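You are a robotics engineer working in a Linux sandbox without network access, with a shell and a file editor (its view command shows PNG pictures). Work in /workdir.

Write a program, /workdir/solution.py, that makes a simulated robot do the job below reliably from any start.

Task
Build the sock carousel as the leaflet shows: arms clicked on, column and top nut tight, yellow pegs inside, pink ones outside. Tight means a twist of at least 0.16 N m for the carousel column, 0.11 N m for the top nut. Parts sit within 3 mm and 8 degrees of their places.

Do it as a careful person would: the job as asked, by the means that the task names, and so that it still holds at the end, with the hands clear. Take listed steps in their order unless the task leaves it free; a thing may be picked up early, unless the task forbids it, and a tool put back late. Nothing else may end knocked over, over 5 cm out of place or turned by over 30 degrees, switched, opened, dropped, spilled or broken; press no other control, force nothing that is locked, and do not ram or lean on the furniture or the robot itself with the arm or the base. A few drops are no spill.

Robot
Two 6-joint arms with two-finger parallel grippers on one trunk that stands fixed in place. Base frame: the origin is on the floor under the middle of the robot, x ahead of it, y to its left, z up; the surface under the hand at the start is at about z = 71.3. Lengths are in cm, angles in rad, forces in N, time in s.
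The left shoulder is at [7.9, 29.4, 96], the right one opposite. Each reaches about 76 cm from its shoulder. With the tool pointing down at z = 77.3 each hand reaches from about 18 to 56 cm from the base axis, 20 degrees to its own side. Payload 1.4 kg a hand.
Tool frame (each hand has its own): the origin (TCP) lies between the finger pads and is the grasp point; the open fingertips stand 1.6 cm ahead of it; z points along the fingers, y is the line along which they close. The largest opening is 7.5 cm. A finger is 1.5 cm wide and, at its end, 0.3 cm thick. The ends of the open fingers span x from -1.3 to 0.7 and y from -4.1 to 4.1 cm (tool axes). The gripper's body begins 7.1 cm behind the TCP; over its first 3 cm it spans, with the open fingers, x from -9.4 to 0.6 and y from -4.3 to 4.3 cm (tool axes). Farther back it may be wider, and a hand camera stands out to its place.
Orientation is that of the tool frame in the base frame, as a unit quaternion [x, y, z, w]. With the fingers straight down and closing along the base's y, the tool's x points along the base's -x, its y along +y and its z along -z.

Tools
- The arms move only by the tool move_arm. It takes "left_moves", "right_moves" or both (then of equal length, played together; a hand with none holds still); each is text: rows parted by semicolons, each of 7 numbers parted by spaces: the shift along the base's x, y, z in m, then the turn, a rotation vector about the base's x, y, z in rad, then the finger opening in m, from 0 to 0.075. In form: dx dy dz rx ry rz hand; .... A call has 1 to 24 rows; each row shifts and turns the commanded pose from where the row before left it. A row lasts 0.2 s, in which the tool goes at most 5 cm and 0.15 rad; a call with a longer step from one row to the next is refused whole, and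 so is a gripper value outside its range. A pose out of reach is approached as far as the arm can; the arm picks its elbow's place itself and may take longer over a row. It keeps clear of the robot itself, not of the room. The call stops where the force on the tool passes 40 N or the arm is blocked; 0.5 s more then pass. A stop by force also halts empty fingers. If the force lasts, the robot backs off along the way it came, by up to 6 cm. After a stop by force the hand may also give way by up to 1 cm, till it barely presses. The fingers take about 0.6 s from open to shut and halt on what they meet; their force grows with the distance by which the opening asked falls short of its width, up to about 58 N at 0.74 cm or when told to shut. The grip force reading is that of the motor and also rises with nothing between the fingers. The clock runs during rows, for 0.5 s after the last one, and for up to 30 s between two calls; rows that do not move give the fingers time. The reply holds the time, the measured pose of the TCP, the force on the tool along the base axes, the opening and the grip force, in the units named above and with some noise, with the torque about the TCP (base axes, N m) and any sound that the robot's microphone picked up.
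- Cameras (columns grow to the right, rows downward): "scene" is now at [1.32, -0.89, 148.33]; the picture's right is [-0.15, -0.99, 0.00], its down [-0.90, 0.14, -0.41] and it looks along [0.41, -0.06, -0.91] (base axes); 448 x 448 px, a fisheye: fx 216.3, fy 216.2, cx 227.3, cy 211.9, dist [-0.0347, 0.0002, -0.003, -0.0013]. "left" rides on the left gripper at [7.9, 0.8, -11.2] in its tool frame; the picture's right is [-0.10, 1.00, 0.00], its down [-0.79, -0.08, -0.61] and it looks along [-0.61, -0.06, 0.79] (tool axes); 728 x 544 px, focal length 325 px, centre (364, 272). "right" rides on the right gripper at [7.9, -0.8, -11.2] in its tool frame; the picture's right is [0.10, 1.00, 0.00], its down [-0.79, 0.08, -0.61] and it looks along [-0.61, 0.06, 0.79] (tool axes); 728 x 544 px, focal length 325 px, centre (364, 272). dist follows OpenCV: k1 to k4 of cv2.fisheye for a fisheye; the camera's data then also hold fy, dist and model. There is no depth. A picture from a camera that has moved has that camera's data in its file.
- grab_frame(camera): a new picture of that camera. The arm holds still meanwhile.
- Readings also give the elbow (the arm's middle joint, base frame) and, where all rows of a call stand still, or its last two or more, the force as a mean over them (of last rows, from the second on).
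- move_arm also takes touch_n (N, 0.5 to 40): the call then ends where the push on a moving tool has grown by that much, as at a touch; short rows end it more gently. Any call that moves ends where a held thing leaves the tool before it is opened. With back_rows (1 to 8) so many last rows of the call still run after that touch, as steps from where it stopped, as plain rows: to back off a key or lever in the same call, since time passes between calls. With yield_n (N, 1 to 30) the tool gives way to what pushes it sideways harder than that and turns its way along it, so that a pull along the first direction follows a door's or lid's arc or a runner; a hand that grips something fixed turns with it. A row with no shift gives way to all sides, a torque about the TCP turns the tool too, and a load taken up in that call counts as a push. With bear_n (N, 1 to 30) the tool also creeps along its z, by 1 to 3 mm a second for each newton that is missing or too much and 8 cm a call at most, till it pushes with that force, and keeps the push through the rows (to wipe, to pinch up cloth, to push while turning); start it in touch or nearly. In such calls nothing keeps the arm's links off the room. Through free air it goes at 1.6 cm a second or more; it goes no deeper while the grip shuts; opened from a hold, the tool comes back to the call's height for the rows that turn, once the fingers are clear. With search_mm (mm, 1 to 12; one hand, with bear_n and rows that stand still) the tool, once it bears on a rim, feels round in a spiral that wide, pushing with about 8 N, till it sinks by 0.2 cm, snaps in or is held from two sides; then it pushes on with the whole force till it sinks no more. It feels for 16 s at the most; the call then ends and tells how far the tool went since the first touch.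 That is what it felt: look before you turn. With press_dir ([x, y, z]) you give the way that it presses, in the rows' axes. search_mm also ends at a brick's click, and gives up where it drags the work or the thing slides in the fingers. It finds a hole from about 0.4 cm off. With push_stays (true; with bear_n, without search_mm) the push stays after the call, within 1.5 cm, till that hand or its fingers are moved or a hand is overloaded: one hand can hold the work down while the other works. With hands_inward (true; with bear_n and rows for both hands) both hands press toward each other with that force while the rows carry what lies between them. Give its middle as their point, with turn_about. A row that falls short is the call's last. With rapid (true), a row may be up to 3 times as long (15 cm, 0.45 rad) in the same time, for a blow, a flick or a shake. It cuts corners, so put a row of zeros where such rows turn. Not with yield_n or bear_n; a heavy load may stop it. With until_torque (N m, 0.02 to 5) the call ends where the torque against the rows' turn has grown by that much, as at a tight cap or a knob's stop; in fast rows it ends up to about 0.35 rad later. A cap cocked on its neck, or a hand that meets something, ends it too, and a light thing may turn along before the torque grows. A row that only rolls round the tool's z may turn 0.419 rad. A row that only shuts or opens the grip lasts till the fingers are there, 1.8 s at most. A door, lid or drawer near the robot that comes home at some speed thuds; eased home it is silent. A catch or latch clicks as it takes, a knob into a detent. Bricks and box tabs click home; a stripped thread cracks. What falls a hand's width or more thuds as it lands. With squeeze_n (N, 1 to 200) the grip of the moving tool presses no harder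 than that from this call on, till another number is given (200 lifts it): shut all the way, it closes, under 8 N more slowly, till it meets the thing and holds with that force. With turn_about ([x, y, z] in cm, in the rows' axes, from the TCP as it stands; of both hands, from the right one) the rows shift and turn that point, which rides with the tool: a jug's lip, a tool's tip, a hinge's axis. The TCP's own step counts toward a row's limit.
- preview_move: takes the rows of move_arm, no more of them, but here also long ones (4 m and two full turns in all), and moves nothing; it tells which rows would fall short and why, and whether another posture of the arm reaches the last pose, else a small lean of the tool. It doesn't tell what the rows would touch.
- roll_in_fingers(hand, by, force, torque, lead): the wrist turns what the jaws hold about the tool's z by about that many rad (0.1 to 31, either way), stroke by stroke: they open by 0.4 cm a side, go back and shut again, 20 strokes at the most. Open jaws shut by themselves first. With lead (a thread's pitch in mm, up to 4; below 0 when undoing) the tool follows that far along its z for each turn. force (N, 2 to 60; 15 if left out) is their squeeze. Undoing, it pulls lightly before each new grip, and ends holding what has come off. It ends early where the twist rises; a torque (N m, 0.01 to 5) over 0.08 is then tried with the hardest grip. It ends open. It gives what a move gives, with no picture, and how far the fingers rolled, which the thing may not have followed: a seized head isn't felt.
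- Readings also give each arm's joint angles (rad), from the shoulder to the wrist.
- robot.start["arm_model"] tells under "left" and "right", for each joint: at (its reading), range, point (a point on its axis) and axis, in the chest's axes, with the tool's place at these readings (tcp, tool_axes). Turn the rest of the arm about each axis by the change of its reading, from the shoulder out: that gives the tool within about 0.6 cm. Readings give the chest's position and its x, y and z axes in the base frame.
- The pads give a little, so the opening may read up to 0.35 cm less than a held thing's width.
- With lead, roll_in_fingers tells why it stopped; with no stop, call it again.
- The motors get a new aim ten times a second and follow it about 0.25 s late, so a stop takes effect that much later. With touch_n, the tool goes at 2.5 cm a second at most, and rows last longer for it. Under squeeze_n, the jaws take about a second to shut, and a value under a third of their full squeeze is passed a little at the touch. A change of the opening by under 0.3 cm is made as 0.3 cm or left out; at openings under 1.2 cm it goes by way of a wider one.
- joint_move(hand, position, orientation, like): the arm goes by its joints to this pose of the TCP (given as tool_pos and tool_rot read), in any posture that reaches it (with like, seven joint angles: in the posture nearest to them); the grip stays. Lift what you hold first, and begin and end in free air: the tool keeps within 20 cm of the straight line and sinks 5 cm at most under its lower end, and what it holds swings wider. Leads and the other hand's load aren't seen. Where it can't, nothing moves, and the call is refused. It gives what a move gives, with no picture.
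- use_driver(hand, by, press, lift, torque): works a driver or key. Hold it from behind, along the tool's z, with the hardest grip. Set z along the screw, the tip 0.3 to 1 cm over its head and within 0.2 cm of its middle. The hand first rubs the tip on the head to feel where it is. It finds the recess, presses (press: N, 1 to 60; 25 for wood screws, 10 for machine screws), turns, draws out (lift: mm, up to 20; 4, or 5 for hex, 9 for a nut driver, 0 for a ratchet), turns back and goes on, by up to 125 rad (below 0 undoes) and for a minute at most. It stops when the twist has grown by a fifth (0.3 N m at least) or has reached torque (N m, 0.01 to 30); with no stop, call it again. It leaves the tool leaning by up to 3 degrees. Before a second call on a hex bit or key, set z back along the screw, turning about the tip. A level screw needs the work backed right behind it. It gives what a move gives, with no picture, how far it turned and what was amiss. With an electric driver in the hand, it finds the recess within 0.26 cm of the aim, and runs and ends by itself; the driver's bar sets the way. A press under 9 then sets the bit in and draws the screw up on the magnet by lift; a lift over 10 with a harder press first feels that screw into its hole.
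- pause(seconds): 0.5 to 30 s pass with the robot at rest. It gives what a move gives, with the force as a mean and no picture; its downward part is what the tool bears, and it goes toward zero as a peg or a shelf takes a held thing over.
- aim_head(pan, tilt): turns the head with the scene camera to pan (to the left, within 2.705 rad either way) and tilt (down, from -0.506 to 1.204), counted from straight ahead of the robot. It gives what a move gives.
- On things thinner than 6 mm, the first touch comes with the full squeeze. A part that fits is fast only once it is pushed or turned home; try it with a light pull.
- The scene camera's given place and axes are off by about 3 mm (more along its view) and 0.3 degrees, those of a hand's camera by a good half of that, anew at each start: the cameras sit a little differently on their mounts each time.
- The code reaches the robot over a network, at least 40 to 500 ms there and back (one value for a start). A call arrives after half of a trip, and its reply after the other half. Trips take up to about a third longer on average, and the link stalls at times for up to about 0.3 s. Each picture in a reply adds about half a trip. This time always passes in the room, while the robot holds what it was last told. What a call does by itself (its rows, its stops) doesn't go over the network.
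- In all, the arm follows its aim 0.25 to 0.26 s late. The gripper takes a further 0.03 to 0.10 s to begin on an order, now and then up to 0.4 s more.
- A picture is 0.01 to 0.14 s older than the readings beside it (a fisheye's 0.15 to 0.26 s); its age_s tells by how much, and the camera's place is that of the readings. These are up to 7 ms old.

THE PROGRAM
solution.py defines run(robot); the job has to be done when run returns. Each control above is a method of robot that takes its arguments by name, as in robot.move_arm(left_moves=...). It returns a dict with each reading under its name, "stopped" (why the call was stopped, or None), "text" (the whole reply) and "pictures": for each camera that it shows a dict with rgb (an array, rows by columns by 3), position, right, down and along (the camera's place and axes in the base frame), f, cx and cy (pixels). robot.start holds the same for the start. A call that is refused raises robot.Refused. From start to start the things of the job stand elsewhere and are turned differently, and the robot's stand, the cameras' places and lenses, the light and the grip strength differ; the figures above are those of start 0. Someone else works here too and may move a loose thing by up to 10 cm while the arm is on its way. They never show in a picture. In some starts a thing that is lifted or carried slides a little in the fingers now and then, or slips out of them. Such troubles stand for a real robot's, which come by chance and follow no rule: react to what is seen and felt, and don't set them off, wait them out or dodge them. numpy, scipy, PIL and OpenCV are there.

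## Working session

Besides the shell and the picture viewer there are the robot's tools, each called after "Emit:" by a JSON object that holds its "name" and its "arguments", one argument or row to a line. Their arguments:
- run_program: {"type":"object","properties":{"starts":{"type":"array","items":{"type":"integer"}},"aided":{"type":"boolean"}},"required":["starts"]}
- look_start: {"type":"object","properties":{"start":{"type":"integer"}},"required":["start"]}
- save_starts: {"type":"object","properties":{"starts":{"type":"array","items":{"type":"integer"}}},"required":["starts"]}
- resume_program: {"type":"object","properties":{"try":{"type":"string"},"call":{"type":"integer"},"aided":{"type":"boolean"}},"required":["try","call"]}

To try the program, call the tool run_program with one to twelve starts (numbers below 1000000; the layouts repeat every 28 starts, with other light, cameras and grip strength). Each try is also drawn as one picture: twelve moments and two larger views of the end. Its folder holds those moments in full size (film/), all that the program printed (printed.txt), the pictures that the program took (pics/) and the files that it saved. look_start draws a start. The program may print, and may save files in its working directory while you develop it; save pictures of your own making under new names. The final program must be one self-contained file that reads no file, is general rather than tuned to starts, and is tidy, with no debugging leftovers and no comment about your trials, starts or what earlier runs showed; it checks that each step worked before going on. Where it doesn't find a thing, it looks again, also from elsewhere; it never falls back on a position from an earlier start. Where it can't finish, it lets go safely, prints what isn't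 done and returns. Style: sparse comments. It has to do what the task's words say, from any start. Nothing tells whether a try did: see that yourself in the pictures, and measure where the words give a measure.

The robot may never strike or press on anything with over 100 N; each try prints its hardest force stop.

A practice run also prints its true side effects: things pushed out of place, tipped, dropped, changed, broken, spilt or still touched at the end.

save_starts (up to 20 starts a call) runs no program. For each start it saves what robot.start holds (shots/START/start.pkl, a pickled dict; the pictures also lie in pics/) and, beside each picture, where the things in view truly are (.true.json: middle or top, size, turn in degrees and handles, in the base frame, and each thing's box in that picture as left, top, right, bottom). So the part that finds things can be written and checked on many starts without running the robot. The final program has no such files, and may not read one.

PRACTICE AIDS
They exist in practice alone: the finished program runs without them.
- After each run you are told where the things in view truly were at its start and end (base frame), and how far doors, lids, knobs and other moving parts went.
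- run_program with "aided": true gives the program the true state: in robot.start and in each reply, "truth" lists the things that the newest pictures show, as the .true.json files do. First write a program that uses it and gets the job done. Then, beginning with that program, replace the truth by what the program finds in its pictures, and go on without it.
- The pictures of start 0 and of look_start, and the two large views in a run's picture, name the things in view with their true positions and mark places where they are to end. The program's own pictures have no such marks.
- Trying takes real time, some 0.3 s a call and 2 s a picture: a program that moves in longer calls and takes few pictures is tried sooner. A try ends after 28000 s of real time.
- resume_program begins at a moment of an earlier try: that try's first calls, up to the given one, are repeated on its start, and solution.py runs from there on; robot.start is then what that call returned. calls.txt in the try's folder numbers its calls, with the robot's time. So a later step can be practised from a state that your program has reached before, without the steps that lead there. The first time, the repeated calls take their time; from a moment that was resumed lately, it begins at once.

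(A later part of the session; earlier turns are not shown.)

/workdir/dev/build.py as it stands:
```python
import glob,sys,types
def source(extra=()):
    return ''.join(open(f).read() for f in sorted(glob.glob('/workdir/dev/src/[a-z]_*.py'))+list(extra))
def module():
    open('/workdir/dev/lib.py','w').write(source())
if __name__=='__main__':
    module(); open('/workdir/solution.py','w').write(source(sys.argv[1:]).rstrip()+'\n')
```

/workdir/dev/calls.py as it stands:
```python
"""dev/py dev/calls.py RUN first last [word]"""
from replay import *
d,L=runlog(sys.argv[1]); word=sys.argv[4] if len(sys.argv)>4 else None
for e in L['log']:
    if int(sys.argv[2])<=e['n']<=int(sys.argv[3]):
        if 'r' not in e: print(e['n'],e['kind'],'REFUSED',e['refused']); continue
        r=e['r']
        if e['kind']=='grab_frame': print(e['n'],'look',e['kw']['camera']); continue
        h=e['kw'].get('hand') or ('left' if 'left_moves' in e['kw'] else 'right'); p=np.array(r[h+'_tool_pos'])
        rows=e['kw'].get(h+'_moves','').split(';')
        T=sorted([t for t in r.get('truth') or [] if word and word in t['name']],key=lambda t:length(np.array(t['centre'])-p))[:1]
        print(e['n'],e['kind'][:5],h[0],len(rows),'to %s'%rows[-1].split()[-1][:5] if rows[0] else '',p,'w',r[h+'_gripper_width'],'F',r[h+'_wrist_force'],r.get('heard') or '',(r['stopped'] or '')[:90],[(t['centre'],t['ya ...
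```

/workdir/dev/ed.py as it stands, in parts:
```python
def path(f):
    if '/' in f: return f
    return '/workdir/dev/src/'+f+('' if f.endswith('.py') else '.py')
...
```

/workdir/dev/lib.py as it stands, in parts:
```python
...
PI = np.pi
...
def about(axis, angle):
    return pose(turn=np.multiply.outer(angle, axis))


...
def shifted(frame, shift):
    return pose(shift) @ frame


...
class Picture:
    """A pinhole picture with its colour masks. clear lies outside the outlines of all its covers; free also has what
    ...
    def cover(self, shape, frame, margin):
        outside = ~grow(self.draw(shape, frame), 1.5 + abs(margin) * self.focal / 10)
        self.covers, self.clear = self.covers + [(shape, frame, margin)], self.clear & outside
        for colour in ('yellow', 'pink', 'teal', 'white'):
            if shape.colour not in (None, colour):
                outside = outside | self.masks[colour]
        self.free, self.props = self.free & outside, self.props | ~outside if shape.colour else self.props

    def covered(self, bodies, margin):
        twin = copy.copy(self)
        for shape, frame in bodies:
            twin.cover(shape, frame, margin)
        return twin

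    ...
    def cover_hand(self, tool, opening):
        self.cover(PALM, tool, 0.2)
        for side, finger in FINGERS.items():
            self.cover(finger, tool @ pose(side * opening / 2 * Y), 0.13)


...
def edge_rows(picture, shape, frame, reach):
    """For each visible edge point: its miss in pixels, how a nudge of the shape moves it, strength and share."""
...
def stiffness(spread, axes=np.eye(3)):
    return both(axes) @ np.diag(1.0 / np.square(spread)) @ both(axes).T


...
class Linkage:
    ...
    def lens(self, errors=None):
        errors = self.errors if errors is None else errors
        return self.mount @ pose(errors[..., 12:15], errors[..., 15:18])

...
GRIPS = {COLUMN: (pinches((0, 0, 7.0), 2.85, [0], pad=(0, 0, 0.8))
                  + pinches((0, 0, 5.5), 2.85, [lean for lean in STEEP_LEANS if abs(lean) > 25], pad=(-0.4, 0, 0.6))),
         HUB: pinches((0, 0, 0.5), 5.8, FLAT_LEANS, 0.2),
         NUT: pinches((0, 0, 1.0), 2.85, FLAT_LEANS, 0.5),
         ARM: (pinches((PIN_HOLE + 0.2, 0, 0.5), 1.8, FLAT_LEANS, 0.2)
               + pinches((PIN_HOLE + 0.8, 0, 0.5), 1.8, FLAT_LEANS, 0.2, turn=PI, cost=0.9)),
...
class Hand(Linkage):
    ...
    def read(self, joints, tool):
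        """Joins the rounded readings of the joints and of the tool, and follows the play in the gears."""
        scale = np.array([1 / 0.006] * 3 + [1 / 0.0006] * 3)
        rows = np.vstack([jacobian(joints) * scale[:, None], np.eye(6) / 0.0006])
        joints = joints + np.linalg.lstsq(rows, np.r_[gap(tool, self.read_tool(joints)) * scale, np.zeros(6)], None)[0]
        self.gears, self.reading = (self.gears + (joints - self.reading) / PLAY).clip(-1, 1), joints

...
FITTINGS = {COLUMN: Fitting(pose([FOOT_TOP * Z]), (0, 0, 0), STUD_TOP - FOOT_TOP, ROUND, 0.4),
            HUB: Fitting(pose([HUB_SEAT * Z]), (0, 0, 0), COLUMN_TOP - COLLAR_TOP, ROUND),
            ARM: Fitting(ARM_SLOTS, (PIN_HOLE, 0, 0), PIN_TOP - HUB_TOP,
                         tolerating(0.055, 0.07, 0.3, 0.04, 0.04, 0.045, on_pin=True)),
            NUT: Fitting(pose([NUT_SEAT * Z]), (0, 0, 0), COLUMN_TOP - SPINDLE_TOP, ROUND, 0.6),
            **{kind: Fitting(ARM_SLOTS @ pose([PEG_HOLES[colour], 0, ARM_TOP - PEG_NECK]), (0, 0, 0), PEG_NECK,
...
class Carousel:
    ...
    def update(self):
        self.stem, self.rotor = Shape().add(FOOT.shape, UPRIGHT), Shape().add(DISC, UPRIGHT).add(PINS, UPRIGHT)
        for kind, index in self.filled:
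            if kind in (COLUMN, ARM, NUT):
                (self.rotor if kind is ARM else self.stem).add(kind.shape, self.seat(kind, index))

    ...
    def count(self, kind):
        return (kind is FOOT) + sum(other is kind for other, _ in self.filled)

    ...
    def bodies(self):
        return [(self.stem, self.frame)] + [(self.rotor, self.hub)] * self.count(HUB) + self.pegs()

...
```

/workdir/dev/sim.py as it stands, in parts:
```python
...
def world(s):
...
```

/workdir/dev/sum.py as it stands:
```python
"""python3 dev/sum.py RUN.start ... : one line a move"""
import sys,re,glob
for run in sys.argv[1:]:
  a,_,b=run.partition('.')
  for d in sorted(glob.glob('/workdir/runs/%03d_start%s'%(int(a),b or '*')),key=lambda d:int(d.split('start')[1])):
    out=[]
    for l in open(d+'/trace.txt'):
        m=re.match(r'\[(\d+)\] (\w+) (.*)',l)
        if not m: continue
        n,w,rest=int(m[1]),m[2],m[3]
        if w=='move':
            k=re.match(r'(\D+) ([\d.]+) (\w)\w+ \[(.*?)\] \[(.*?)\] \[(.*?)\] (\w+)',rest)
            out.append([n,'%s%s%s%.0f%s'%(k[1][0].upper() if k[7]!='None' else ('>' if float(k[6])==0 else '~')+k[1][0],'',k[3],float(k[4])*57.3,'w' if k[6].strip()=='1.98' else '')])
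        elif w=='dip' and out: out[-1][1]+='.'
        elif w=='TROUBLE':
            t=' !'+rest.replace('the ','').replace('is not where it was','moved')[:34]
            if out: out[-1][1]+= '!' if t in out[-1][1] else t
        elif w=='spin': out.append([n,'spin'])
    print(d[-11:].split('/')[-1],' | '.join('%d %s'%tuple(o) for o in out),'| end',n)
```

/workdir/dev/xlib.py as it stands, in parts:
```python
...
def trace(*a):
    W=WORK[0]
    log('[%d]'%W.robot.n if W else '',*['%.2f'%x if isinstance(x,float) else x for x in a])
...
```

```bash
cd /workdir && cat dev/src/b_shapes.py; cat dev/sim.py; cat dev/simall; cat dev/go; grep -h "^.*move carousel column\|move column" runs/05*/trace.txt | head -40
```

```text
# ---------------------------------------------------------------- the parts

def ring(radius, z, sides=32):
    return radius * outward(np.arange(sides) * 2 * PI / sides) + z * Z


def oblong(half_x, half_y, z, x=0.0, y=0.0):
    return np.array([[x + a * half_x, y + b * half_y, z] for a, b in ((1, -1), (1, 1), (-1, 1), (-1, -1))])


class Shape:
    """Convex solids, each lofted through level outlines, with the edges that a picture can show."""

    def __init__(self):
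        self.solids, self.planes, self.holes, self.edge_list, self.colour = [], [], [], [], None

    def solid(self, *levels, creases=(), outline=True):
        levels = np.array(levels)
        following = np.roll(levels, -1, 1)
        sides = unit(np.cross(following[:-1] - levels[:-1], levels[1:] - levels[:-1]))
        top = np.tile(Z, (1, levels.shape[1], 1))
        faces = np.concatenate([-top, sides, top])
        for i, k in np.ndindex(levels.shape[:2]):
            if outline or i in creases:
                self.edge_list.append((levels[i, k], following[i, k], faces[i, k], faces[i + 1, k], i in creases))
            if outline and i + 1 < len(levels):
                self.edge_list.append((levels[i, k], levels[i + 1, k], sides[i, k - 1], sides[i, k], False))
        self.solids.append(levels.reshape(-1, 3))
        self.planes.append((np.vstack([sides.reshape(-1, 3), -Z, Z]),
                            np.r_[(sides * levels[:-1]).sum(2).ravel(), -levels[0, 0, 2], levels[-1, 0, 2]]))
        return self.finish()

    def hole(self, rim, facing=Z):
        self.holes.append((rim, facing))
        self.edge_list += [(a, b, facing, facing, True) for a, b in zip(rim, np.roll(rim, -1, 0))]
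        return self.finish()

    def add(self, other, frame):
        turn, at = frame[:3, :3], frame[:3, 3]
        self.solids += [carry(frame, solid) for solid in other.solids]
        self.planes += [(normals @ turn.T, offsets + normals @ turn.T @ at) for normals, offsets in other.planes]
        self.edge_list += [(turn @ a + at, turn @ b + at, turn @ face_a, turn @ face_b, crease)
                           for a, b, face_a, face_b, crease in other.edge_list]
        return self.finish()

    def finish(self):
        self.start, self.end, self.face_a, self.face_b, self.crease = map(np.array, zip(*self.edge_list))
        self.corners = np.vstack(self.solids)
        self.middle = (self.corners.min(0) + self.corners.max(0)) / 2
        self.radius = length(self.corners - self.middle).max()
        return self

    def hides(self, points, eye, margin=-0.01):
        hidden = np.zeros(len(points), bool)
        for normals, offsets in self.planes:
            slope = (eye - points) @ normals.T + 1e-12
            reach = (offsets + margin - points @ normals.T) / slope
            hidden |= np.where(slope < 0, reach, 0).max(1) < np.where(slope > 0, reach, 1).min(1)
        return hidden

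    def edges(self, eye, step):
        """Points on the edges seen from eye, with the edges' directions."""
        sight = eye - (self.start + self.end) / 2
        a, b = (sight * self.face_a).sum(1) > 0, (sight * self.face_b).sum(1) > 0
        shown = np.flatnonzero((a != b) | (self.crease & a & b))
        span = self.end[shown] - self.start[shown]
        count = np.maximum(1, np.round(length(span) / step - 1)).astype(int)
        index = np.repeat(np.arange(len(shown)), count)
        share = (np.arange(len(index)) - (np.cumsum(count) - count)[index] + 1) / (count[index] + 1)
        points = self.start[shown][index] + span[index] * share[:, None]
        free = ~self.hides(points, eye)
        return points[free], unit(span)[index][free], np.minimum(1, length(span) / count / step)[index][free]

    def on_table(self, frame):
        return shifted(frame, (TABLE - carry(frame, self.corners)[:, 2].min()) * Z)


FOOT_TOP, STUD_TOP = 2.2, 3.6
COLLAR_TOP, SPINDLE_TOP, COLUMN_TOP = 8.5, 10.75, 11.9
HUB_TOP, PIN_TOP, PIN_RADIUS = 1.13, 2.1, 1.95
ARM_TOP, ARM_END, PIN_HOLE = 1.0, 4.9, -4.03
PEG_HOLES = {'yellow': -0.03, 'pink': 3.67}
PEG_NECK, PEG_TOP = 4.0, 5.3
NUT_TOP = 2.0
BLOCK_FLOOR = 0.6


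def foot_shape():
    return (Shape().solid(ring(6.6, 0, 64), ring(6.6, 1.18, 64), ring(6.4, 1.38, 64), ring(2, FOOT_TOP, 64))
            .solid(ring(0.38, FOOT_TOP, 12), ring(0.38, STUD_TOP - 0.1, 12), ring(0.28, STUD_TOP, 12)))


def column_shape():
    return (Shape().solid(ring(1.69, 0), ring(1.69, 0.4), ring(1.32, 0.93))
            .solid(ring(1.32, 0.93), ring(1.32, 7.8))
            .solid(ring(1.32, 7.8), ring(1.61, 8.05), ring(1.61, COLLAR_TOP))
            .solid(ring(0.5, COLLAR_TOP, 16), ring(0.5, SPINDLE_TOP - 0.2, 16), ring(0.33, SPINDLE_TOP, 16))
            .solid(ring(0.28, SPINDLE_TOP, 12), ring(0.28, COLUMN_TOP, 12)))


def pins_shape(shape, shown):
    for x, y, _ in ring(PIN_RADIUS, 0, 4):
        shape.solid(oblong(0.38, 0.38, HUB_TOP, x, y), oblong(0.38, 0.38, PIN_TOP - 0.1, x, y),
                    oblong(0.28, 0.28, PIN_TOP, x, y), creases=[0, 1] * shown, outline=shown)
    return shape


def disc_shape():
    return (Shape().solid(ring(2.9, 0, 48), ring(2.9, HUB_TOP, 48), creases=[1])
            .hole(ring(0.5, HUB_TOP, 16)).hole(ring(0.5, 0, 16), -Z))


def arm_shape():
    shape = Shape().solid(oblong(ARM_END, 0.9, 0), oblong(ARM_END, 0.9, ARM_TOP), creases=[1], outline=False)
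    shape.hole(oblong(0.42, 0.42, ARM_TOP, PIN_HOLE))
    for x in PEG_HOLES.values():
        shape.hole(oblong(0.64, 0.44, ARM_TOP, x))
    return shape


def nut_shape():
    return (Shape().solid(ring(2.6, 0, 48), ring(2.6, 0.28, 48), creases=[1])
            .solid(ring(1.37, 0.28), ring(1.43, NUT_TOP - 0.22), ring(1.24, NUT_TOP), creases=[0]))


def rounded_box(half, radius, z):
    """The level outlines of a box with rounded edges whose middle is at height z."""
    polar, around = np.radians(np.mgrid[15:180:30, 15:360:30])
    ball = np.sin(polar)[..., None] * outward(around) - np.cos(polar)[..., None] * Z
    return radius * ball + np.sign(ball) * np.subtract(half, radius) + z * Z


def peg_shape():
    return (Shape().solid(oblong(0.26, 0.37, 0), oblong(0.59, 0.38, 0.66), oblong(0.59, 0.38, PEG_NECK + 0.02))
            .solid(*rounded_box((1.0, 0.7, 0.65), 0.21, (PEG_NECK + PEG_TOP) / 2)))


@dataclass(eq=False)
class Kind:
    """fold: its symmetry about z. rests: the ways it lies on a table, each with the yaws to try and a handicap.
    perches: rough tilts in which it may lie on, or lean against, something else."""
    name: str
    colour: str
    count: int
    shape: Shape
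    fold: int
    rests: list
    perches: np.ndarray = ()

    def __post_init__(self):
        self.shape.colour = self.colour

    def like(self, frame, model):
        """The same pose, turned by the part's symmetry to lie nearest to model."""
        local = frame[:3, :3].T @ model[:3, :3]
        angle = np.arctan2(local[1, 0] - local[0, 1], local[0, 0] + local[1, 1])
        return frame @ about(Z, angle - wrap(angle, 2 * PI / self.fold) if self.fold else angle)


def yaws(count, span):
    return np.arange(count) * span / count


UPRIGHT, FLIPPED = np.eye(4), about(X, PI)
PEG_RESTS = [(UPRIGHT, yaws(12, PI), 0), (about(X, PI / 2 - 0.07), yaws(24, 2 * PI), 0.04),
             (about(Y, PI / 2 - 0.115), yaws(24, 2 * PI), 0.06)]
PEG_PERCHES = [about(axis, tilt) for axis in (X, Y) for tilt in (0.4, 0.8, 1.15, 1.5, 1.9)]
FOOT = Kind('foot', 'teal', 1, foot_shape(), 0, [(UPRIGHT, [0], 0)])
COLUMN = Kind('column', 'white', 1, column_shape(), 0,
              [(about(Y, PI / 2 + 0.01), yaws(36, 2 * PI), 0), (UPRIGHT, [0], 0)], about(Y, [1.33, 1.58, 1.83]))
HUB = Kind('hub', 'teal', 1, pins_shape(disc_shape(), False), 0, [(UPRIGHT, [0], 0)], [UPRIGHT])
DISC, PINS = disc_shape(), pins_shape(Shape(), True)
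ARM = Kind('arm', 'white', 4, arm_shape(), 1, [(UPRIGHT, yaws(48, 2 * PI), 0)], about(Y, [-0.22, 0, 0.22]))
NUT = Kind('nut', 'teal', 1, nut_shape(), 0, [(UPRIGHT, [0], 0)], [UPRIGHT])
PEGS = {colour: Kind(colour + ' peg', colour, 4, peg_shape(), 2, PEG_RESTS, PEG_PERCHES) for colour in PEG_HOLES}
BLOCK = Kind('peg block', 'wood', 1, Shape().solid(oblong(4.5, 9, 0), oblong(4.5, 9, 2.4), creases=[1]), 2,
             [(UPRIGHT, yaws(30, PI), 0)])
KINDS = [FOOT, COLUMN, HUB, ARM, NUT, *PEGS.values(), BLOCK]


"""offline planning on true layouts: python3 dev/sim.py 'starts' [v]"""
import sys,time,json,pickle; sys.path.insert(0,'/workdir/dev')
import build
exec(build.source()); np.set_printoptions(precision=1,suppress=True,linewidth=200)
def trace(*a): pass
NAMES={'weighted carousel foot':FOOT,'carousel hub':HUB,'carousel arm':ARM,'yellow sock peg':PEGS['yellow'],'pink sock peg':PEGS['pink'],'carousel column':COLUMN,'top nut':NUT,'peg block':BLOCK}
class Rob: pass
DB=pickle.load(open('/workdir/dev/truth.pkl','rb'))
def state(path):
    reg={'kind%d'%i:k for i,k in enumerate(KINDS)}; reg.update({'cls'+n:v for n,v in globals().items() if isinstance(v,type)}); reg['robot']=None; reg['none']=None
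    class U(pickle.Unpickler):
        def persistent_load(s,k): return reg[k]
    return U(open(path,'rb')).load()
def world(s):
    W=state(DB[s]['state']); old=W.map.parts; W.map.parts=[]; W.doubt=0
    p=DB[s]['scene']; W.room=W.map.room=Room(plan_view(dict(p,rgb=cv2.imdecode(p['rgb'],1))))
    for t in DB[s]['things']:
        if t['name']=='carousel leaflet': W.room.leaflet=pose([*t['centre'][:2],74],heading(W.room.leaflet[:3,0])*Z)@pose(-9.65*X)
    W.ground=Heights.ground(W.room,W.hands)
    for h in W.hands: h.aim=h.reading=W.parking(h); h.errors=USUAL_ERRORS.copy()
    for t in DB[s]['things']:
        c=np.array(t['centre'])
        if t['name']=='weighted carousel foot': W.carousel=Carousel(c); W.carousel.spun=about(Z,W.random.uniform(0,PI/2))
        elif t['name'] in NAMES:
            k=NAMES[t['name']]; rest=k.rests[0][0]; yaw=np.radians(t['yaw'])
            if k is COLUMN:
                m=[p for p in old if p.kind is COLUMN][0]; rest=UPRIGHT if t['tilt']<10 else rest; yaw=heading(m.frame[:3,2])
            f=lying_at(k,rest,yaw,c)
            if k in PEGS.values():
                if t['tilt']>20: f=pose(c)@about(Z,np.radians(LEAN_YAW))@about(X,np.radians(t['tilt']))@pose(-k.shape.middle)
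                else: f=shifted(f,(t['foot_top_z'][0]-74)*Z)
            W.map.parts.append(Part(k,f,0.9,looks=3,rest=f))
    return W
LEAN_YAW=45
def picture(W,marks=(),k=6):
    H=W.heights(); im=np.uint8(255-np.clip((H.top-74)*25+40*(H.top>74),0,255)); im=cv2.cvtColor(im,cv2.COLOR_GRAY2BGR)
    P=lambda p:(int((p[1]-H.CORNER[1])/H.STEP),int((p[0]-H.CORNER[0])/H.STEP))
    for h in W.hands:
        for r in (56,66,72): cv2.circle(im,P(h.shoulder[:2,3]),int(r/H.STEP),(200,150,150),1)
    for q in W.map.parts:
        col={'yellow':(0,200,220),'pink':(180,100,255),'teal':(140,140,0),'wood':(30,90,160),'white':(255,100,0)}[q.kind.colour]
        cv2.fillConvexPoly(im,cv2.convexHull(np.int32([P(p) for p in carry(q.frame,q.kind.shape.corners)])),col)
        if q.kind is ARM: cv2.circle(im,P(point(q.frame,[PIN_HOLE,0,0])),3,(0,0,0),-1)
    for p in marks: cv2.circle(im,P(p),22,(0,0,255),2)
    return np.ascontiguousarray(im[150:530,100:760][::-1,::-1])
if __name__=='__main__':
  ims=[]
  for s in eval(sys.argv[1]):
    t0=time.time()
    try: W=world(s)
    except Exception as e: print(s,'no world',repr(e)); continue
    C=W.carousel; out=[]; bad=[]; im0=None; marks=[]; W0=world(s)
    for kind in FITTINGS:
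        n=0
        while W.loose(kind) and W.map.of(kind):
            try:
                m=(not C.count(ARM) and W.rescue()) or W.choose(kind); n+=1
                if n>8+kind.count: raise Trouble('loops')
            except Trouble as e:
                ps=list(W.map.of(kind)); bad.append((kind.name,str(e)[:20],[(p.middle[:2],int(min(length((p.middle-h.shoulder[:3,3])[:2]) for h in W.hands))) for p in ps])); marks+=[p.middle for p in ps]
                W.map.parts=[p for p in W.map.parts if p not in ps]; break
            if m.spin: out.append('s%.0f'%(m.spin*57.3)); C.spun=about(Z,m.spin)@C.spun
            out.append('%s%s%s%.0f:%.1f'%(kind.name[0].upper() if (m.index is not None) else '~>'[int(m.grip.widths[0]==0)]+m.part.kind.name[0],m.hand.name[0],'*' if m.grip.costs[0]-0.5*m.grip.leans[0]**2>0.1 else '',m.grip.leans[0]*57.3,m.cost))
            if not m.grip.widths[0]:
                r=(m.part.middle-m.hand.shoulder[:3,3])[:2]; out[-1]+='[d%.0f roll%.0f way%.0f@%.0f yaw%.0f]'%(length(r),np.degrees(m.hand.joints_for(m.source@m.grip.frames[0])[5]),length(m.way),np.degrees(wrap(heading(m.way)-heading(r))),np.degrees(wrap(heading(m.part.frame[:3,0])-heading(r))))
            if (m.index is not None): W.map.parts.remove(m.part); C.filled.append((kind,m.index)); C.update()
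            else: m.part.frame=m.target if m.grip.widths[0] else shifted(m.part.frame,m.way)
        while W.loose(kind): C.filled.append((kind,[i for i in range(4) if (kind,i) not in C.filled][0])); C.update()
    print(s,'%.0fs'%(time.time()-t0),' '.join(out),'\n     BAD %s'%bad if bad else '',flush=True)
    im=picture(W0,marks); cv2.putText(im,str(s),(5,25),0,0.9,(0,0,255),2); ims.append(im)
  while len(ims)%3: ims.append(0*ims[0])
  cv2.imwrite('/workdir/dev/%s.png'%(sys.argv[2] if len(sys.argv)>2 else 'a'),np.vstack([np.hstack(ims[i:i+3]) for i in range(0,len(ims),3)]))
#!/bin/bash
cd /workdir; A=${1:-"list(range(28))"}
(timeout 570 python3 dev/sim.py "$A[::2]" a > /tmp/s1.txt 2>&1 &  timeout 570 python3 dev/sim.py "$A[1::2]" b > /tmp/s2.txt 2>&1; wait); cat /tmp/s1.txt /tmp/s2.txt | cut -c1-${2:-330}
#!/bin/bash
# dev/go [RUN CALL [code]] : build solution.py that resumes from a saved state (or runs from the start)
cd /workdir
if [ -n "$1" ]; then d=$(ls -d runs/$(printf %03d ${1%%.*})_start$( [[ $1 == *.* ]] && echo ${1##*.} || echo '*')); echo $d; boot="robot,W=boot(robot,'/workdir/$d/state_$2.pkl')"; else boot="robot=Logged(robot); W=WORK[0]=Builder(robot)"; fi
cat > /tmp/main.py <<EOT
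def run(robot):
    $boot
    try:
        ${3:-W.build()}
    except Exception: traceback.print_exc(file=sys.stdout)
    robot.save()
EOT
python3 dev/build.py dev/devrun.py dev/xlib.py /tmp/x.py /tmp/main.py && python3 -c "import solution" && python3 -m pyflakes solution.py 2>/dev/null | head
[43] move column 5.79 left [1.57] [1.23] [2.64] None [55.84 14.05 75.61]
[67] move column 4.56 left [1.31] [0.86] [2.64] 0 [20.54 18.41 75.61]
[83] move column 5.49 left [1.22] [1.45] [2.64] None [20.31 18.41 75.59]
[104] move column 0.53 left [0.] [0.] [2.64] 0 [43.11  9.   79.95]
[131] move column 0.53 left [0.] [0.] [2.64] 0 [43.1   8.83 79.95]
[140] move column 0.76 left [0.7] [0.24] [2.64] 0 [43.09  8.78 79.95]
[64] move column 2.62 left [1.19] [0.7] [2.64] 0 [43.37 19.41 75.64]
[42] move column 4.90 left [-1.31] [0.86] [2.64] None [41.58 22.88 75.65]
[62] move column 1.13 left [-0.87] [0.38] [2.64] 0 [39.2   9.98 75.58]
[80] move column 0.98 left [-0.7] [0.24] [2.64] 0 [44.92 16.27 75.62]
[86] move column 1.44 left [-0.87] [0.38] [2.64] 0 [44.93 16.27 75.62]
[44] move column 5.76 right [-1.22] [1.45] [2.64] None [ 55.25 -20.1   75.59]
[61] move column 1.34 right [-0.87] [0.38] [2.64] 0 [51.1  -0.89 75.57]
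[74] move column 1.09 right [-0.87] [0.38] [2.64] 0 [47.92 -7.47 75.6 ]
[75] move column 1.26 left [-0.87] [0.38] [2.85] 0 [48.71 -7.55 75.61]
[87] move column 5.55 left [1.57] [1.23] [2.85] None [49.99 14.74 75.63]
[108] move column 1.53 left [1.05] [0.55] [2.85] 0 [38.44 23.38 75.67]
[94] move column 5.03 left [-1.57] [1.23] [2.85] None [56.57 14.91 75.61]
[110] move column 1.28 left [-1.05] [0.55] [2.85] 0 [49.26 20.72 75.59]
[101] move column 3.10 left [-1.31] [0.86] [2.85] 0 [49.61 15.51 75.59]
```

```bash
cd /workdir && cat > /tmp/v.py <<'E'
import sys; sys.path.insert(0,'/workdir/dev')
from sim import *
W=world(3); C=W.carousel; h=W.hands[0]
def vis(kind,index,grip,width):
    slot=shifted(C.slot(kind,index),(FITTINGS[kind].entry+0.45)*Z)
    tool=slot@grip
    p=Picture(np.full((544,728,3),100,np.uint8),tool@h.lens(),325,(364,272),np.ones(3)*100)
    p.cover_hand(tool,width)
    own=edge_rows(p,kind.shape,slot,2)[3].sum()
    p.cover(kind.shape,slot,0.1)
    q=p.covered(C.bodies()[1:],0.15)
    m,rows,s,share=edge_rows(q,C.stem,C.frame,2)
    inf=rows.T@(rows*share[:,None])+stiffness([0.4, 0.4, 0.12, 0.006, 0.006, 0.01])
    cov=np.linalg.inv(inf)
    rot=edge_rows(p.covered([(C.stem,C.frame)],-0.02),C.rotor,C.hub,2)[3].sum() if C.count(HUB) else 0
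    return '%3.0f stem %3.0f sd %.3f rotor %3.0f'%(own,share.sum(),np.sqrt(np.linalg.eigvalsh(cov[:2,:2])[-1]),rot)
for kind in FITTINGS:
    G=GRIPS[kind]
    for k in range(len(G.widths)):
        print(kind.name,'%4.0f'%np.degrees(G.leans[k]),'w',G.widths[k],'c %.1f'%G.costs[k],'own',vis(kind,0,G.frames[k],G.widths[k]), '|', vis(kind,0,about(Z,PI)@G.frames[k],G.widths[k]) if kind in PEGS.values() else '')
    for i in range(kind.count): C.filled.append((kind,i))
    C.update()
E
dev/py /tmp/v.py
```

```text
column    0 w 2.85 c 0.0 own 161 stem  58 sd 0.011 rotor   0 | 
column  -90 w 2.85 c 1.2 own 163 stem   0 sd 0.400 rotor   0 | 
column  -75 w 2.85 c 0.9 own 172 stem   0 sd 0.400 rotor   0 | 
column  -60 w 2.85 c 0.5 own 166 stem   9 sd 0.106 rotor   0 | 
column  -50 w 2.85 c 0.4 own 157 stem  20 sd 0.062 rotor   0 | 
column  -40 w 2.85 c 0.2 own  91 stem  35 sd 0.033 rotor   0 | 
column  -30 w 2.85 c 0.1 own  85 stem  46 sd 0.016 rotor   0 | 
column   30 w 2.85 c 0.1 own 131 stem  97 sd 0.014 rotor   0 | 
column   40 w 2.85 c 0.2 own 135 stem  90 sd 0.017 rotor   0 | 
column   50 w 2.85 c 0.4 own 129 stem  85 sd 0.020 rotor   0 | 
column   60 w 2.85 c 0.5 own 127 stem  93 sd 0.024 rotor   0 | 
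column   68 w 2.85 c 0.7 own 128 stem 102 sd 0.026 rotor   0 | 
column   75 w 2.85 c 0.9 own 130 stem 167 sd 0.023 rotor   0 | 
column   90 w 2.85 c 1.2 own 142 stem 103 sd 0.020 rotor   0 | 
hub  -30 w 5.8 c 0.1 own  56 stem  34 sd 0.025 rotor   0 | 
hub  -15 w 5.8 c 0.0 own  80 stem  44 sd 0.018 rotor   0 | 
hub    0 w 5.8 c 0.0 own  78 stem 130 sd 0.013 rotor   0 | 
hub   10 w 5.8 c 0.0 own  80 stem 147 sd 0.014 rotor   0 | 
hub   20 w 5.8 c 0.1 own  74 stem 197 sd 0.017 rotor   0 | 
hub   30 w 5.8 c 0.1 own  65 stem 199 sd 0.022 rotor   0 | 
hub   40 w 5.8 c 0.2 own  62 stem 183 sd 0.037 rotor   0 | 
hub   46 w 5.8 c 0.3 own  61 stem 160 sd 0.041 rotor   0 | 
hub   52 w 5.8 c 0.4 own  60 stem 144 sd 0.039 rotor   0 | 
hub   57 w 5.8 c 0.5 own  46 stem 129 sd 0.037 rotor   0 | 
arm  -30 w 1.8 c 0.1 own  38 stem  73 sd 0.021 rotor 113 | 
arm  -15 w 1.8 c 0.0 own  41 stem  75 sd 0.015 rotor 117 | 
arm    0 w 1.8 c 0.0 own  53 stem 121 sd 0.009 rotor 149 | 
arm   10 w 1.8 c 0.0 own  86 stem 116 sd 0.014 rotor 161 | 
arm   20 w 1.8 c 0.1 own  87 stem 131 sd 0.017 rotor 162 | 
arm   30 w 1.8 c 0.1 own  87 stem 136 sd 0.022 rotor 170 | 
arm   40 w 1.8 c 0.2 own  85 stem 116 sd 0.040 rotor 181 | 
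arm   46 w 1.8 c 0.3 own  85 stem 101 sd 0.038 rotor 181 | 
arm   52 w 1.8 c 0.4 own  85 stem  86 sd 0.033 rotor 181 | 
arm   57 w 1.8 c 0.5 own   7 stem  74 sd 0.033 rotor 183 | 
arm  -30 w 1.8 c 1.0 own 144 stem  48 sd 0.028 rotor  29 | 
arm  -15 w 1.8 c 0.9 own 154 stem  60 sd 0.020 rotor  27 | 
arm    0 w 1.8 c 0.9 own 166 stem  73 sd 0.020 rotor  45 | 
arm   10 w 1.8 c 0.9 own 170 stem  78 sd 0.020 rotor  52 | 
arm   20 w 1.8 c 1.0 own 178 stem  88 sd 0.018 rotor  52 | 
arm   30 w 1.8 c 1.0 own 192 stem  98 sd 0.021 rotor  58 | 
arm   40 w 1.8 c 1.1 own 194 stem 101 sd 0.026 rotor  64 | 
arm   46 w 1.8 c 1.2 own 196 stem 129 sd 0.036 rotor  59 | 
arm   52 w 1.8 c 1.3 own 194 stem 138 sd 0.047 rotor  49 | 
arm   57 w 1.8 c 1.4 own  12 stem 137 sd 0.039 rotor  68 | 
nut  -30 w 2.85 c 0.1 own  55 stem  28 sd 0.026 rotor 315 | 
nut  -15 w 2.85 c 0.0 own  82 stem  29 sd 0.027 rotor 361 | 
nut    0 w 2.85 c 0.0 own  80 stem  50 sd 0.019 rotor 372 | 
nut   10 w 2.85 c 0.0 own  76 stem  63 sd 0.021 rotor 379 | 
nut   20 w 2.85 c 0.1 own  80 stem  68 sd 0.029 rotor 385 | 
nut   30 w 2.85 c 0.1 own  84 stem  75 sd 0.052 rotor 404 | 
nut   40 w 2.85 c 0.2 own  87 stem  73 sd 0.061 rotor 442 | 
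nut   46 w 2.85 c 0.3 own  90 stem  63 sd 0.069 rotor 501 | 
nut   52 w 2.85 c 0.4 own  92 stem  61 sd 0.060 rotor 546 | 
nut   57 w 2.85 c 0.5 own  91 stem  53 sd 0.065 rotor 699 | 
yellow peg  -30 w 1.38 c 2.5 own  12 stem 124 sd 0.027 rotor 303 |  12 stem  23 sd 0.067 rotor 110
yellow peg  -15 w 1.38 c 1.1 own  25 stem 119 sd 0.018 rotor 282 |  25 stem  57 sd 0.026 rotor 141
yellow peg    0 w 1.38 c 0.2 own  40 stem 111 sd 0.025 rotor 292 |  40 stem  72 sd 0.027 rotor 231
yellow peg   10 w 1.38 c 0.0 own  47 stem  87 sd 0.051 rotor 294 |  47 stem  87 sd 0.028 rotor 301
yellow peg   20 w 1.38 c 0.1 own  53 stem  69 sd 0.068 rotor 271 |  53 stem 121 sd 0.023 rotor 314
yellow peg   30 w 1.38 c 0.4 own  57 stem  57 sd 0.071 rotor 287 |  57 stem 128 sd 0.028 rotor 301
yellow peg   40 w 1.38 c 1.0 own  63 stem  51 sd 0.077 rotor 273 |  63 stem 124 sd 0.047 rotor 299
yellow peg   50 w 1.38 c 1.9 own  65 stem  54 sd 0.075 rotor 265 |  65 stem 107 sd 0.061 rotor 317
yellow peg   60 w 1.38 c 3.0 own  72 stem  76 sd 0.058 rotor 228 |  72 stem  79 sd 0.074 rotor 322
yellow peg  -30 w 1.98 c 5.0 own  18 stem 116 sd 0.028 rotor 252 |  18 stem 103 sd 0.030 rotor 250
yellow peg  -15 w 1.98 c 3.6 own  35 stem 131 sd 0.023 rotor 284 |  35 stem 135 sd 0.024 rotor 290
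yellow peg    0 w 1.98 c 2.8 own  47 stem 153 sd 0.016 rotor 309 |  47 stem 160 sd 0.016 rotor 299
yellow peg   10 w 1.98 c 2.5 own  52 stem 156 sd 0.020 rotor 329 |  52 stem 164 sd 0.017 rotor 315
yellow peg   20 w 1.98 c 2.6 own  60 stem 159 sd 0.021 rotor 364 |  60 stem 164 sd 0.022 rotor 337
yellow peg   30 w 1.98 c 2.9 own  62 stem 134 sd 0.037 rotor 361 |  62 stem 162 sd 0.025 rotor 368
yellow peg   40 w 1.98 c 3.5 own  67 stem 113 sd 0.042 rotor 361 |  67 stem 132 sd 0.041 rotor 376
yellow peg   50 w 1.98 c 4.4 own  70 stem  98 sd 0.082 rotor 352 |  70 stem 119 sd 0.036 rotor 395
yellow peg   60 w 1.98 c 5.5 own  73 stem  96 sd 0.077 rotor 340 |  73 stem 103 sd 0.078 rotor 404
pink peg  -30 w 1.38 c 2.5 own  12 stem 138 sd 0.025 rotor 275 |  12 stem   0 sd 0.400 rotor  28
pink peg  -15 w 1.38 c 1.1 own  25 stem  93 sd 0.026 rotor 244 |  25 stem  30 sd 0.041 rotor  52
pink peg    0 w 1.38 c 0.2 own  40 stem  49 sd 0.032 rotor 163 |  40 stem  56 sd 0.036 rotor  90
pink peg   10 w 1.38 c 0.0 own  47 stem  26 sd 0.040 rotor 113 |  47 stem  87 sd 0.032 rotor 145
pink peg   20 w 1.38 c 0.1 own  53 stem   0 sd 0.400 rotor 118 |  53 stem  96 sd 0.032 rotor 222
pink peg   30 w 1.38 c 0.4 own  57 stem   0 sd 0.400 rotor 128 |  57 stem 106 sd 0.030 rotor 264
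pink peg   40 w 1.38 c 1.0 own  63 stem   0 sd 0.400 rotor 146 |  63 stem 135 sd 0.032 rotor 249
pink peg   50 w 1.38 c 1.9 own  65 stem   0 sd 0.400 rotor 181 |  65 stem 152 sd 0.038 rotor 252
pink peg   60 w 1.38 c 3.0 own  72 stem  19 sd 0.079 rotor 186 |  72 stem 118 sd 0.063 rotor 259
pink peg  -30 w 1.98 c 5.0 own  18 stem 122 sd 0.038 rotor 288 |  18 stem 122 sd 0.041 rotor 269
pink peg  -15 w 1.98 c 3.6 own  35 stem 148 sd 0.023 rotor 317 |  35 stem 152 sd 0.023 rotor 300
pink peg    0 w 1.98 c 2.8 own  47 stem 160 sd 0.017 rotor 325 |  47 stem 166 sd 0.019 rotor 319
pink peg   10 w 1.98 c 2.5 own  52 stem 157 sd 0.021 rotor 312 |  52 stem 173 sd 0.017 rotor 330
pink peg   20 w 1.98 c 2.6 own  60 stem 160 sd 0.022 rotor 295 |  60 stem 161 sd 0.023 rotor 337
pink peg   30 w 1.98 c 2.9 own  62 stem 140 sd 0.036 rotor 282 |  62 stem 174 sd 0.023 rotor 322
pink peg   40 w 1.98 c 3.5 own  67 stem 114 sd 0.040 rotor 283 |  67 stem 145 sd 0.036 rotor 308
pink peg   50 w 1.98 c 4.4 own  70 stem  94 sd 0.081 rotor 279 |  70 stem 120 sd 0.041 rotor 306
pink peg   60 w 1.98 c 5.5 own  73 stem  92 sd 0.078 rotor 282 |  73 stem 105 sd 0.077 rotor 304
```

```bash
cd /workdir && python3 - <<'E'
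import glob,re
for f in sorted(glob.glob('runs/0[45]*/trace.txt')):
    kind=None;L=open(f).read().split('\n')
    for i,l in enumerate(L):
        m=re.match(r'\[\d+\] move (\w+) .*?(left|right) \[(.*?)\]',l)
        if m: kind=m.group(1); lean=m.group(3)
        if ' dip ' in l[:12]: dip=l.split()[2]
        if ' sunk ' in l[:14]: sunk=l.split()[2]
        if ' seated ' in l and kind in('column','hub','nut'): print(f[5:16],kind,lean,'dip',dip,'sunk',sunk,l[:150])
E
```

```text
051_start0/ column 0.7 dip 0.43 sunk 0.44 [160] seated [ 0.11 -0.19 -0.    0.    0.   -0.  ] [ 3.1 -0.8  3.2] [([32.6, 24.6, 82.6], -153.0, 1, 76.6)]
051_start2/ column 1.19 dip 0.64 sunk 0.64 [87] seated [-0.08 -0.02 -0.04 -0.    0.01 -0.  ] [ 2.8  5.3 -1.5] [([28.6, 16.5, 82.6], 80.0, 1, 76.6)]
051_start2/ hub 0.7 dip 1.11 sunk 1.10 [184] seated [ 0.3   0.11  0.07  0.   -0.   -0.  ] [-0.5  0.1  5.7] [([28.6, 16.6, 85.8], -167.0, 0, 84.7)]
051_start2/ nut 0.91 dip 0.60 sunk 0.46 [477] seated [-0.02  0.06  0.02 -0.    0.   -0.  ] [0.1 0.9 5.6] [([28.6, 16.6, 88.6], 123.0, 0, 87.6)]
051_start4/ column -0.87 dip 0.77 sunk 0.69 [81] seated [-0.04  0.26 -0.09  0.02 -0.01  0.  ] [-0.8 -4.5 -0.6] [([28.9, 16.9, 82.5], -140.0, 0, 76.6)]
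051_start4/ hub 0.35 dip 0.85 sunk 0.81 [183] seated [-0.46  0.19  1.91 -0.    0.   -0.  ] [-6.9  3.1 26.8] [([28.7, 17.0, 88.0], -172.0, 2, 86.9)]
051_start4/ nut 0.52 dip 0.66 sunk 0.65 [1097] seated [-0.01 -0.01 -0.04  0.    0.   -0.  ] [ 1.9 -4.   3.6] [([28.9, 16.9, 88.6], 139.0, 0, 87.6)]
051_start6/ column -0.87 dip 0.88 sunk 1.08 [123] seated [ 0.07 -0.04  0.03  0.   -0.   -0.  ] [ 0.8 -4.1 -2.4] [([25.9, 21.5, 82.5], -105.0, 0, 76.6)]
051_start6/ hub 0.35 dip 0.73 sunk 0.78 [231] seated [-0.16  0.    0.18 -0.    0.    0.  ] [0.5 0.9 5.4] [([25.8, 21.5, 85.8], 38.0, 2, 84.7)]
051_start8/ column -0.87 dip 0.51 sunk 0.45 [82] seated [ 0.1   0.07  0.02 -0.01  0.    0.  ] [0.9 6.7 0.4] [([41.0, -8.5, 82.5], 102.0, 0, 76.6)]
051_start8/ hub 0.52 dip 0.83 sunk 0.85 [176] seated [-0.07  0.    0.07 -0.01  0.01  0.  ] [ 0.1 -0.1  8.7] [([40.9, -8.3, 85.8], 47.0, 0, 84.7)]
051_start8/ nut 0.35 dip 0.53 sunk 0.50 [334] seated [ 0.03 -0.05  0.07  0.   -0.   -0.  ] [4.9 2.4 2.6] [([41.0, -8.3, 88.6], 31.0, 0, 87.6)]
051_start9/ column -0.87 dip 0.68 sunk 0.65 [97] seated [ 0.01 -0.02  0.01 -0.    0.01  0.  ] [7.3 2.9 0.9] [([38.4, 6.6, 82.5], -50.0, 0, 76.6)]
051_start9/ hub 0.35 dip 0.99 sunk 0.98 [185] seated [-0.17 -0.14  2.19  0.02 -0.   -0.  ] [ 1.7  0.9 11.1] [([38.3, 6.4, 88.0], -50.0, 2, 86.9)]
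051_start9/ nut 0.35 dip 0.54 sunk 0.54 [420] seated [ 0.05  0.02  0.06  0.   -0.   -0.  ] [4.8 6.1 3.1] [([38.4, 6.6, 88.6], 95.0, 0, 87.6)]
055_start10 column -0.87 dip 0.30 sunk 0.27 [109] seated [-0.01  0.23  0.73  0.02  0.   -0.  ] [ 1.2 -3.8  2. ] [([39.0, 7.9, 83.5], -129.0, 1, 77.6)]
055_start11 column 1.05 dip 0.70 sunk 0.69 [132] seated [ 0.02  0.06 -0.09 -0.01 -0.   -0.  ] [ 0.7 -2.5  2.6] [([26.4, 16.9, 82.5], 65.0, 0, 76.6)]
055_start11 hub 0.91 dip 0.70 sunk 0.71 [253] seated [ 0.49 -0.89  2.38 -0.09 -0.03 -0.02] [-9.4 11.4 23.4] [([26.9, 15.8, 88.6], -88.0, 6, 87.2)]
055_start11 nut 0.52 dip 0.54 sunk 0.51 [473] seated [ 0.05  0.13 -0.03  0.    0.    0.  ] [ 2.7 -1.7  3.8] [([26.4, 16.9, 88.6], -108.0, 0, 87.6)]
055_start22 column -1.05 dip 0.56 sunk 0.62 [169] seated [-0.02 -0.06 -0.02  0.   -0.   -0.  ] [1.4 0.8 3.5] [([35.2, 18.7, 82.5], -116.0, 0, 76.6)]
055_start22 hub 0.7 dip 0.83 sunk 0.89 [260] seated [ 0.04 -0.01 -0.01  0.01  0.    0.  ] [-0.2  1.8  6.1] [([35.2, 18.6, 85.8], 43.0, 1, 84.7)]
055_start22 nut 0.17 dip 0.50 sunk 0.54 [484] seated [ 0.04  0.04 -0.05  0.01  0.   -0.  ] [ 4.5 -3.7  3.2] [([35.2, 18.7, 88.6], -149.0, 0, 87.6)]
055_start7/ column -1.31 dip 0.92 sunk 0.87 [120] seated [-0.46  0.05 -0.1   0.    0.02 -0.01] [0.2 0.2 3.6] [([36.5, 9.4, 83.5], 93.0, 2, 77.5)]
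```

```bash
cd /workdir && dev/py dev/moved.py 55.11 55.22 | cut -c1-220; python3 dev/sum.py 55.11 | cut -c1-200 | head -60
```

```text
55.11 call 230 pink sock peg [61.4, -2.6, 74.8] tilt 83 was [61.5 -1.  76.6] at 224 during ['hub']
55.22 call 317 thumb nut [29.9, 40.8, 74.7] tilt 0 was None at None during ['arm']
55.22 call 380 thumb nut [25.8, 44.9, 74.7] tilt 0 was [29.9 40.8 74.7] at 324 during ['arm']
055_start11 44 ~al10 | 64 ~pr20 | 87 ~cl90 | 108 Cl60. | 203 >hr52 | 214 Hl52... | 257 Al10.. | 322 Ar-15. | 362 Ar20. | 393 ~al10 | 416 Al20. | 453 Nl30. | 559 Yl10. | 586 Yr20. | 621 Yr40. | 657 Yr4
```

```bash
cd /workdir && dev/tr 51.4 180 200 200 | head -12; dev/tr 51.9 183 200 200| head -12; dev/tr 55.11 200 258 220; dev/py dev/calls.py 55.11 221 232 | cut -c1-260
```

```text
[181] dip 0.85 [-2.4  1.5 -1.4] [([28.7, 17.0, 88.2], -172.0, 2, 87.0)]
[188] move arm 2.34 left [0.] [0.] [1.8] 3 [31.88 -6.66 74.51]
[183] dip 0.99 [-1.7 -1.3 -0.4] [([38.3, 6.4, 88.1], -50.0, 2, 87.0)]
[189] move arm 2.29 right [0.35] [0.96] [1.8] 2 [ 28.71 -12.59  74.5 ]
[203] move hub 8.56 right [0.91] [0.41] [0.] None [70.87 -3.75 75.05]
[211] drag from [-0.22 -0.2  -0.42 -0.    0.01 -0.  ] [-6.1 -2.1  4.3] [([70.6, -4.3, 75.1], -39.0, 0, 74.0)]
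[212] drag to [-2.13  1.54 -0.55 -0.01  0.   -0.01] [6.7 2.  0. ] [-2.3   1.93  0.  ]
[214] dragged [([68.6, -2.7, 75.1], -41.0, 0, 74.0)]
[214] move hub 3.20 left [0.91] [0.41] [5.8] 0 [68.95 -2.02 75.05]
[234] dip 0.01 [-3.6  1.2  5.9] [([26.6, 16.1, 89.1], -86.0, 1, 88.0)]
[242] dip 0.09 [-6.1  6.6 10.1] [([26.4, 16.6, 89.1], -87.0, 1, 87.9)]
[251] dip 0.70 [-1.2  0.3  0.6] [([26.3, 16.7, 88.4], -87.0, 3, 87.1)]
[257] move arm 2.33 left [0.17] [0.02] [1.8] 0 [33.97  1.68 74.5 ]
221 move_ l 9 to 0.075 [66.31 -1.5  78.76] w 7.5 F [-8.2, 3.5, 2.2]   []
222 move_ l 5 to 0.075 [66.15 -1.86 78.73] w 7.5 F [-7.2, 4.4, 1.9]   []
223 move_ l 5 to 0.075 [65.94 -1.75 77.91] w 7.5 F [-6.8, 4.1, 1.3]   []
224 look left
225 move_ l 4 to 0.075 [67.61 -3.27 76.56] w 7.5 F [-8.7, 4.6, 2.9]   []
226 move_ l 4 to 0.075 [67.5  -3.13 76.45] w 7.5 F [-1.2, 0.4, 0.7]   []
227 move_ l 1 to 0.000 [67.53 -3.12 76.47] w 5.51 F [1.7, 0.0, 0.6]   []
228 move_ l 3 to 0.000 [67.39 -3.17 79.65] w 5.51 F [-0.2, 0.2, -2.7]   []
229 move_ l 15 to 0.000 [26.05 17.4  91.9 ] w 5.51 F [2.1, -0.7, 0.6]   []
230 look left
231 move_ l 5 to 0.000 [25.83 17.39 90.45] w 5.51 F [0.8, -1.2, 0.5]   []
232 move_ l 4 to 0.000 [25.89 17.4  90.46] w 5.51 F [0.1, -0.6, 0.3]   []
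```

```bash
cd /workdir && cat dev/tr; grep -E "^\[(18[3-8])\]" runs/051_start4/trace.txt | cut -c1-200;  grep -E "^\[(18[5-9])\]" runs/051_start9/trace.txt | cut -c1-200;  grep -E "^\[(25[3-7])\]" runs/055_start11/trace.txt | cut -c1-200; cat dev/replay.py; dev/py dev/calls.py 55.11 214 221 | cut -c1-260; dev/py dev/film.py 55.11 "[213,220,224,230]" 2 0.8 >/dev/null
```

```text
#!/bin/bash
# dev/tr RUN.start [first [last [width]]] : short trace
d=$(ls -d /workdir/runs/$(printf %03d ${1%%.*})_start${1##*.})
grep -v "held [01]\|miss \[\|  arm \| met \|tighten\|stroke \|press \|confirm\|push \|square\|skew\|seated\|sunk\|== state" $d/trace.txt | awk -v a=${2:-0} -v b=${3:-99999} '{n=substr($1,2)+0; if(n>=a&&n<=b)print}' | cut -c1-${4:-150}
[183] seated [-0.46  0.19  1.91 -0.    0.   -0.  ] [-6.9  3.1 26.8] [([28.7, 17.0, 88.0], -172.0, 2, 86.9)]
[188] inspect hub 0 -0.14 met 0.80 80.38 colour 0.98 0.94
[188] move arm 2.34 left [0.] [0.] [1.8] 3 [31.88 -6.66 74.51]
[185] seated [-0.17 -0.14  2.19  0.02 -0.   -0.  ] [ 1.7  0.9 11.1] [([38.3, 6.4, 88.0], -50.0, 2, 86.9)]
[189] inspect hub 0 0.03 met 0.86 77.39 colour 0.98 0.98
[189] move arm 2.29 right [0.35] [0.96] [1.8] 2 [ 28.71 -12.59  74.5 ]
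[253] seated [ 0.49 -0.89  2.38 -0.09 -0.03 -0.02] [-9.4 11.4 23.4] [([26.9, 15.8, 88.6], -88.0, 6, 87.2)]
[257] inspect hub 0 0.07 met 0.88 74.00 colour 0.71 0.91
[257] move arm 2.33 left [0.17] [0.02] [1.8] 0 [33.97  1.68 74.5 ]
"""from replay import *; W=replay('41', 'state path'): a robot that gives back the logged replies in their order"""
import sys,glob,os; sys.path.insert(0,'/workdir/dev')
import build
exec(build.source(['/workdir/dev/devrun.py','/workdir/dev/xlib.py','/tmp/x.py']))
QUIET=False
from film import runlog,shots,dec
class End(Exception): pass
class Fake:
    class Refused(Exception): pass
    def __init__(s,L,first=0): s.start=L['start']; s.L=[e for e in L['log'] if e['n']>first]; s.k=0
    def __getattr__(s,name):
        def f(**kw):
            if s.k>=len(s.L): raise End()
            e=s.L[s.k]; s.k+=1
            if e['kind']!=name: raise End('call %d: %s, logged %s'%(e['n'],name,e['kind']))
            if 'r' not in e: raise s.Refused(e['refused'])
            return undo(e)
        return f
def undo(e):
    r=dict(e['r'])
    if r.get('pictures'): r['pictures']={c:dec(p) for c,p in r['pictures'].items()}
    return r
def replay(run,path=None):
    d,L=runlog(run); os.makedirs('/tmp/rep',exist_ok=True); os.chdir('/tmp/rep')
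    if path is None: W=WORK[0]=Builder(Logged(Fake(L))); return W
    if isinstance(path,int): path=d+'/state_%d.pkl'%path
    import re; return boot(Fake(L,int(re.findall(r'(\d+)\.pkl',path)[0])),path)[1]
def at(run,path,call):
    """the state at path, with the hands as they were at call, and that call's picture"""
    W=replay(run,path); d,L=runlog(run); pic=None
    for e in L['log']:
        if W.robot.n<e['n']<=call and 'r' in e:
            r=undo(e)
            if e['kind']!='grab_frame':
                for h in W.hands: h.note(r)
            elif e['n']==call:
                c=e['kw']['camera']; h=W.hands[c=='right']; shot=r['pictures'][c]; W.robot.truth=r.get('truth')
                if c=='scene': return W,None,plan_view(shot)
                h.read(h.reading,camera_pose(shot)@inverse(h.mount)); return W,h,h.develop(shot)
def tile(ims,nc,name='/workdir/dev/a.png'):
    ims=list(ims)
    while len(ims)%nc: ims.append(0*ims[0])
    cv2.imwrite(name,np.vstack([np.hstack(ims[i:i+nc]) for i in range(0,len(ims),nc)]))
def masks(p):
    im=np.uint8(p.rgb[...,::-1]*0.5)
    for k,c in dict(table=(120,60,0),teal=(200,200,0),pink=(180,100,255),yellow=(0,220,220),wood=(30,90,160),white=(255,255,255)).items(): im[p.masks[k]]=c
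    im[~p.free]//=3; return im
214 look right
215 move_ r 24 to 0.000 [ 34.3  -53.77  98.69] w 0.0 F [3.9, -1.7, 1.3]   []
216 move_ r 9 to 0.000 [ 12.77 -47.44 102.26] w 0.0 F [1.5, -1.7, 1.8]   []
217 joint l 1  [ 13.    47.   102.08] w 5.55 F [-0.5, -0.8, -0.1]   []
218 move_ l 24 to 0.075 [56.21  2.85 87.3 ] w 7.5 F [-3.7, 1.2, 0.2]   []
219 move_ l 4 to 0.075 [62.5  -0.54 79.86] w 7.5 F [-7.0, 2.9, 0.6]   []
220 look left
221 move_ l 9 to 0.075 [66.31 -1.5  78.76] w 7.5 F [-8.2, 3.5, 2.2]   []
```

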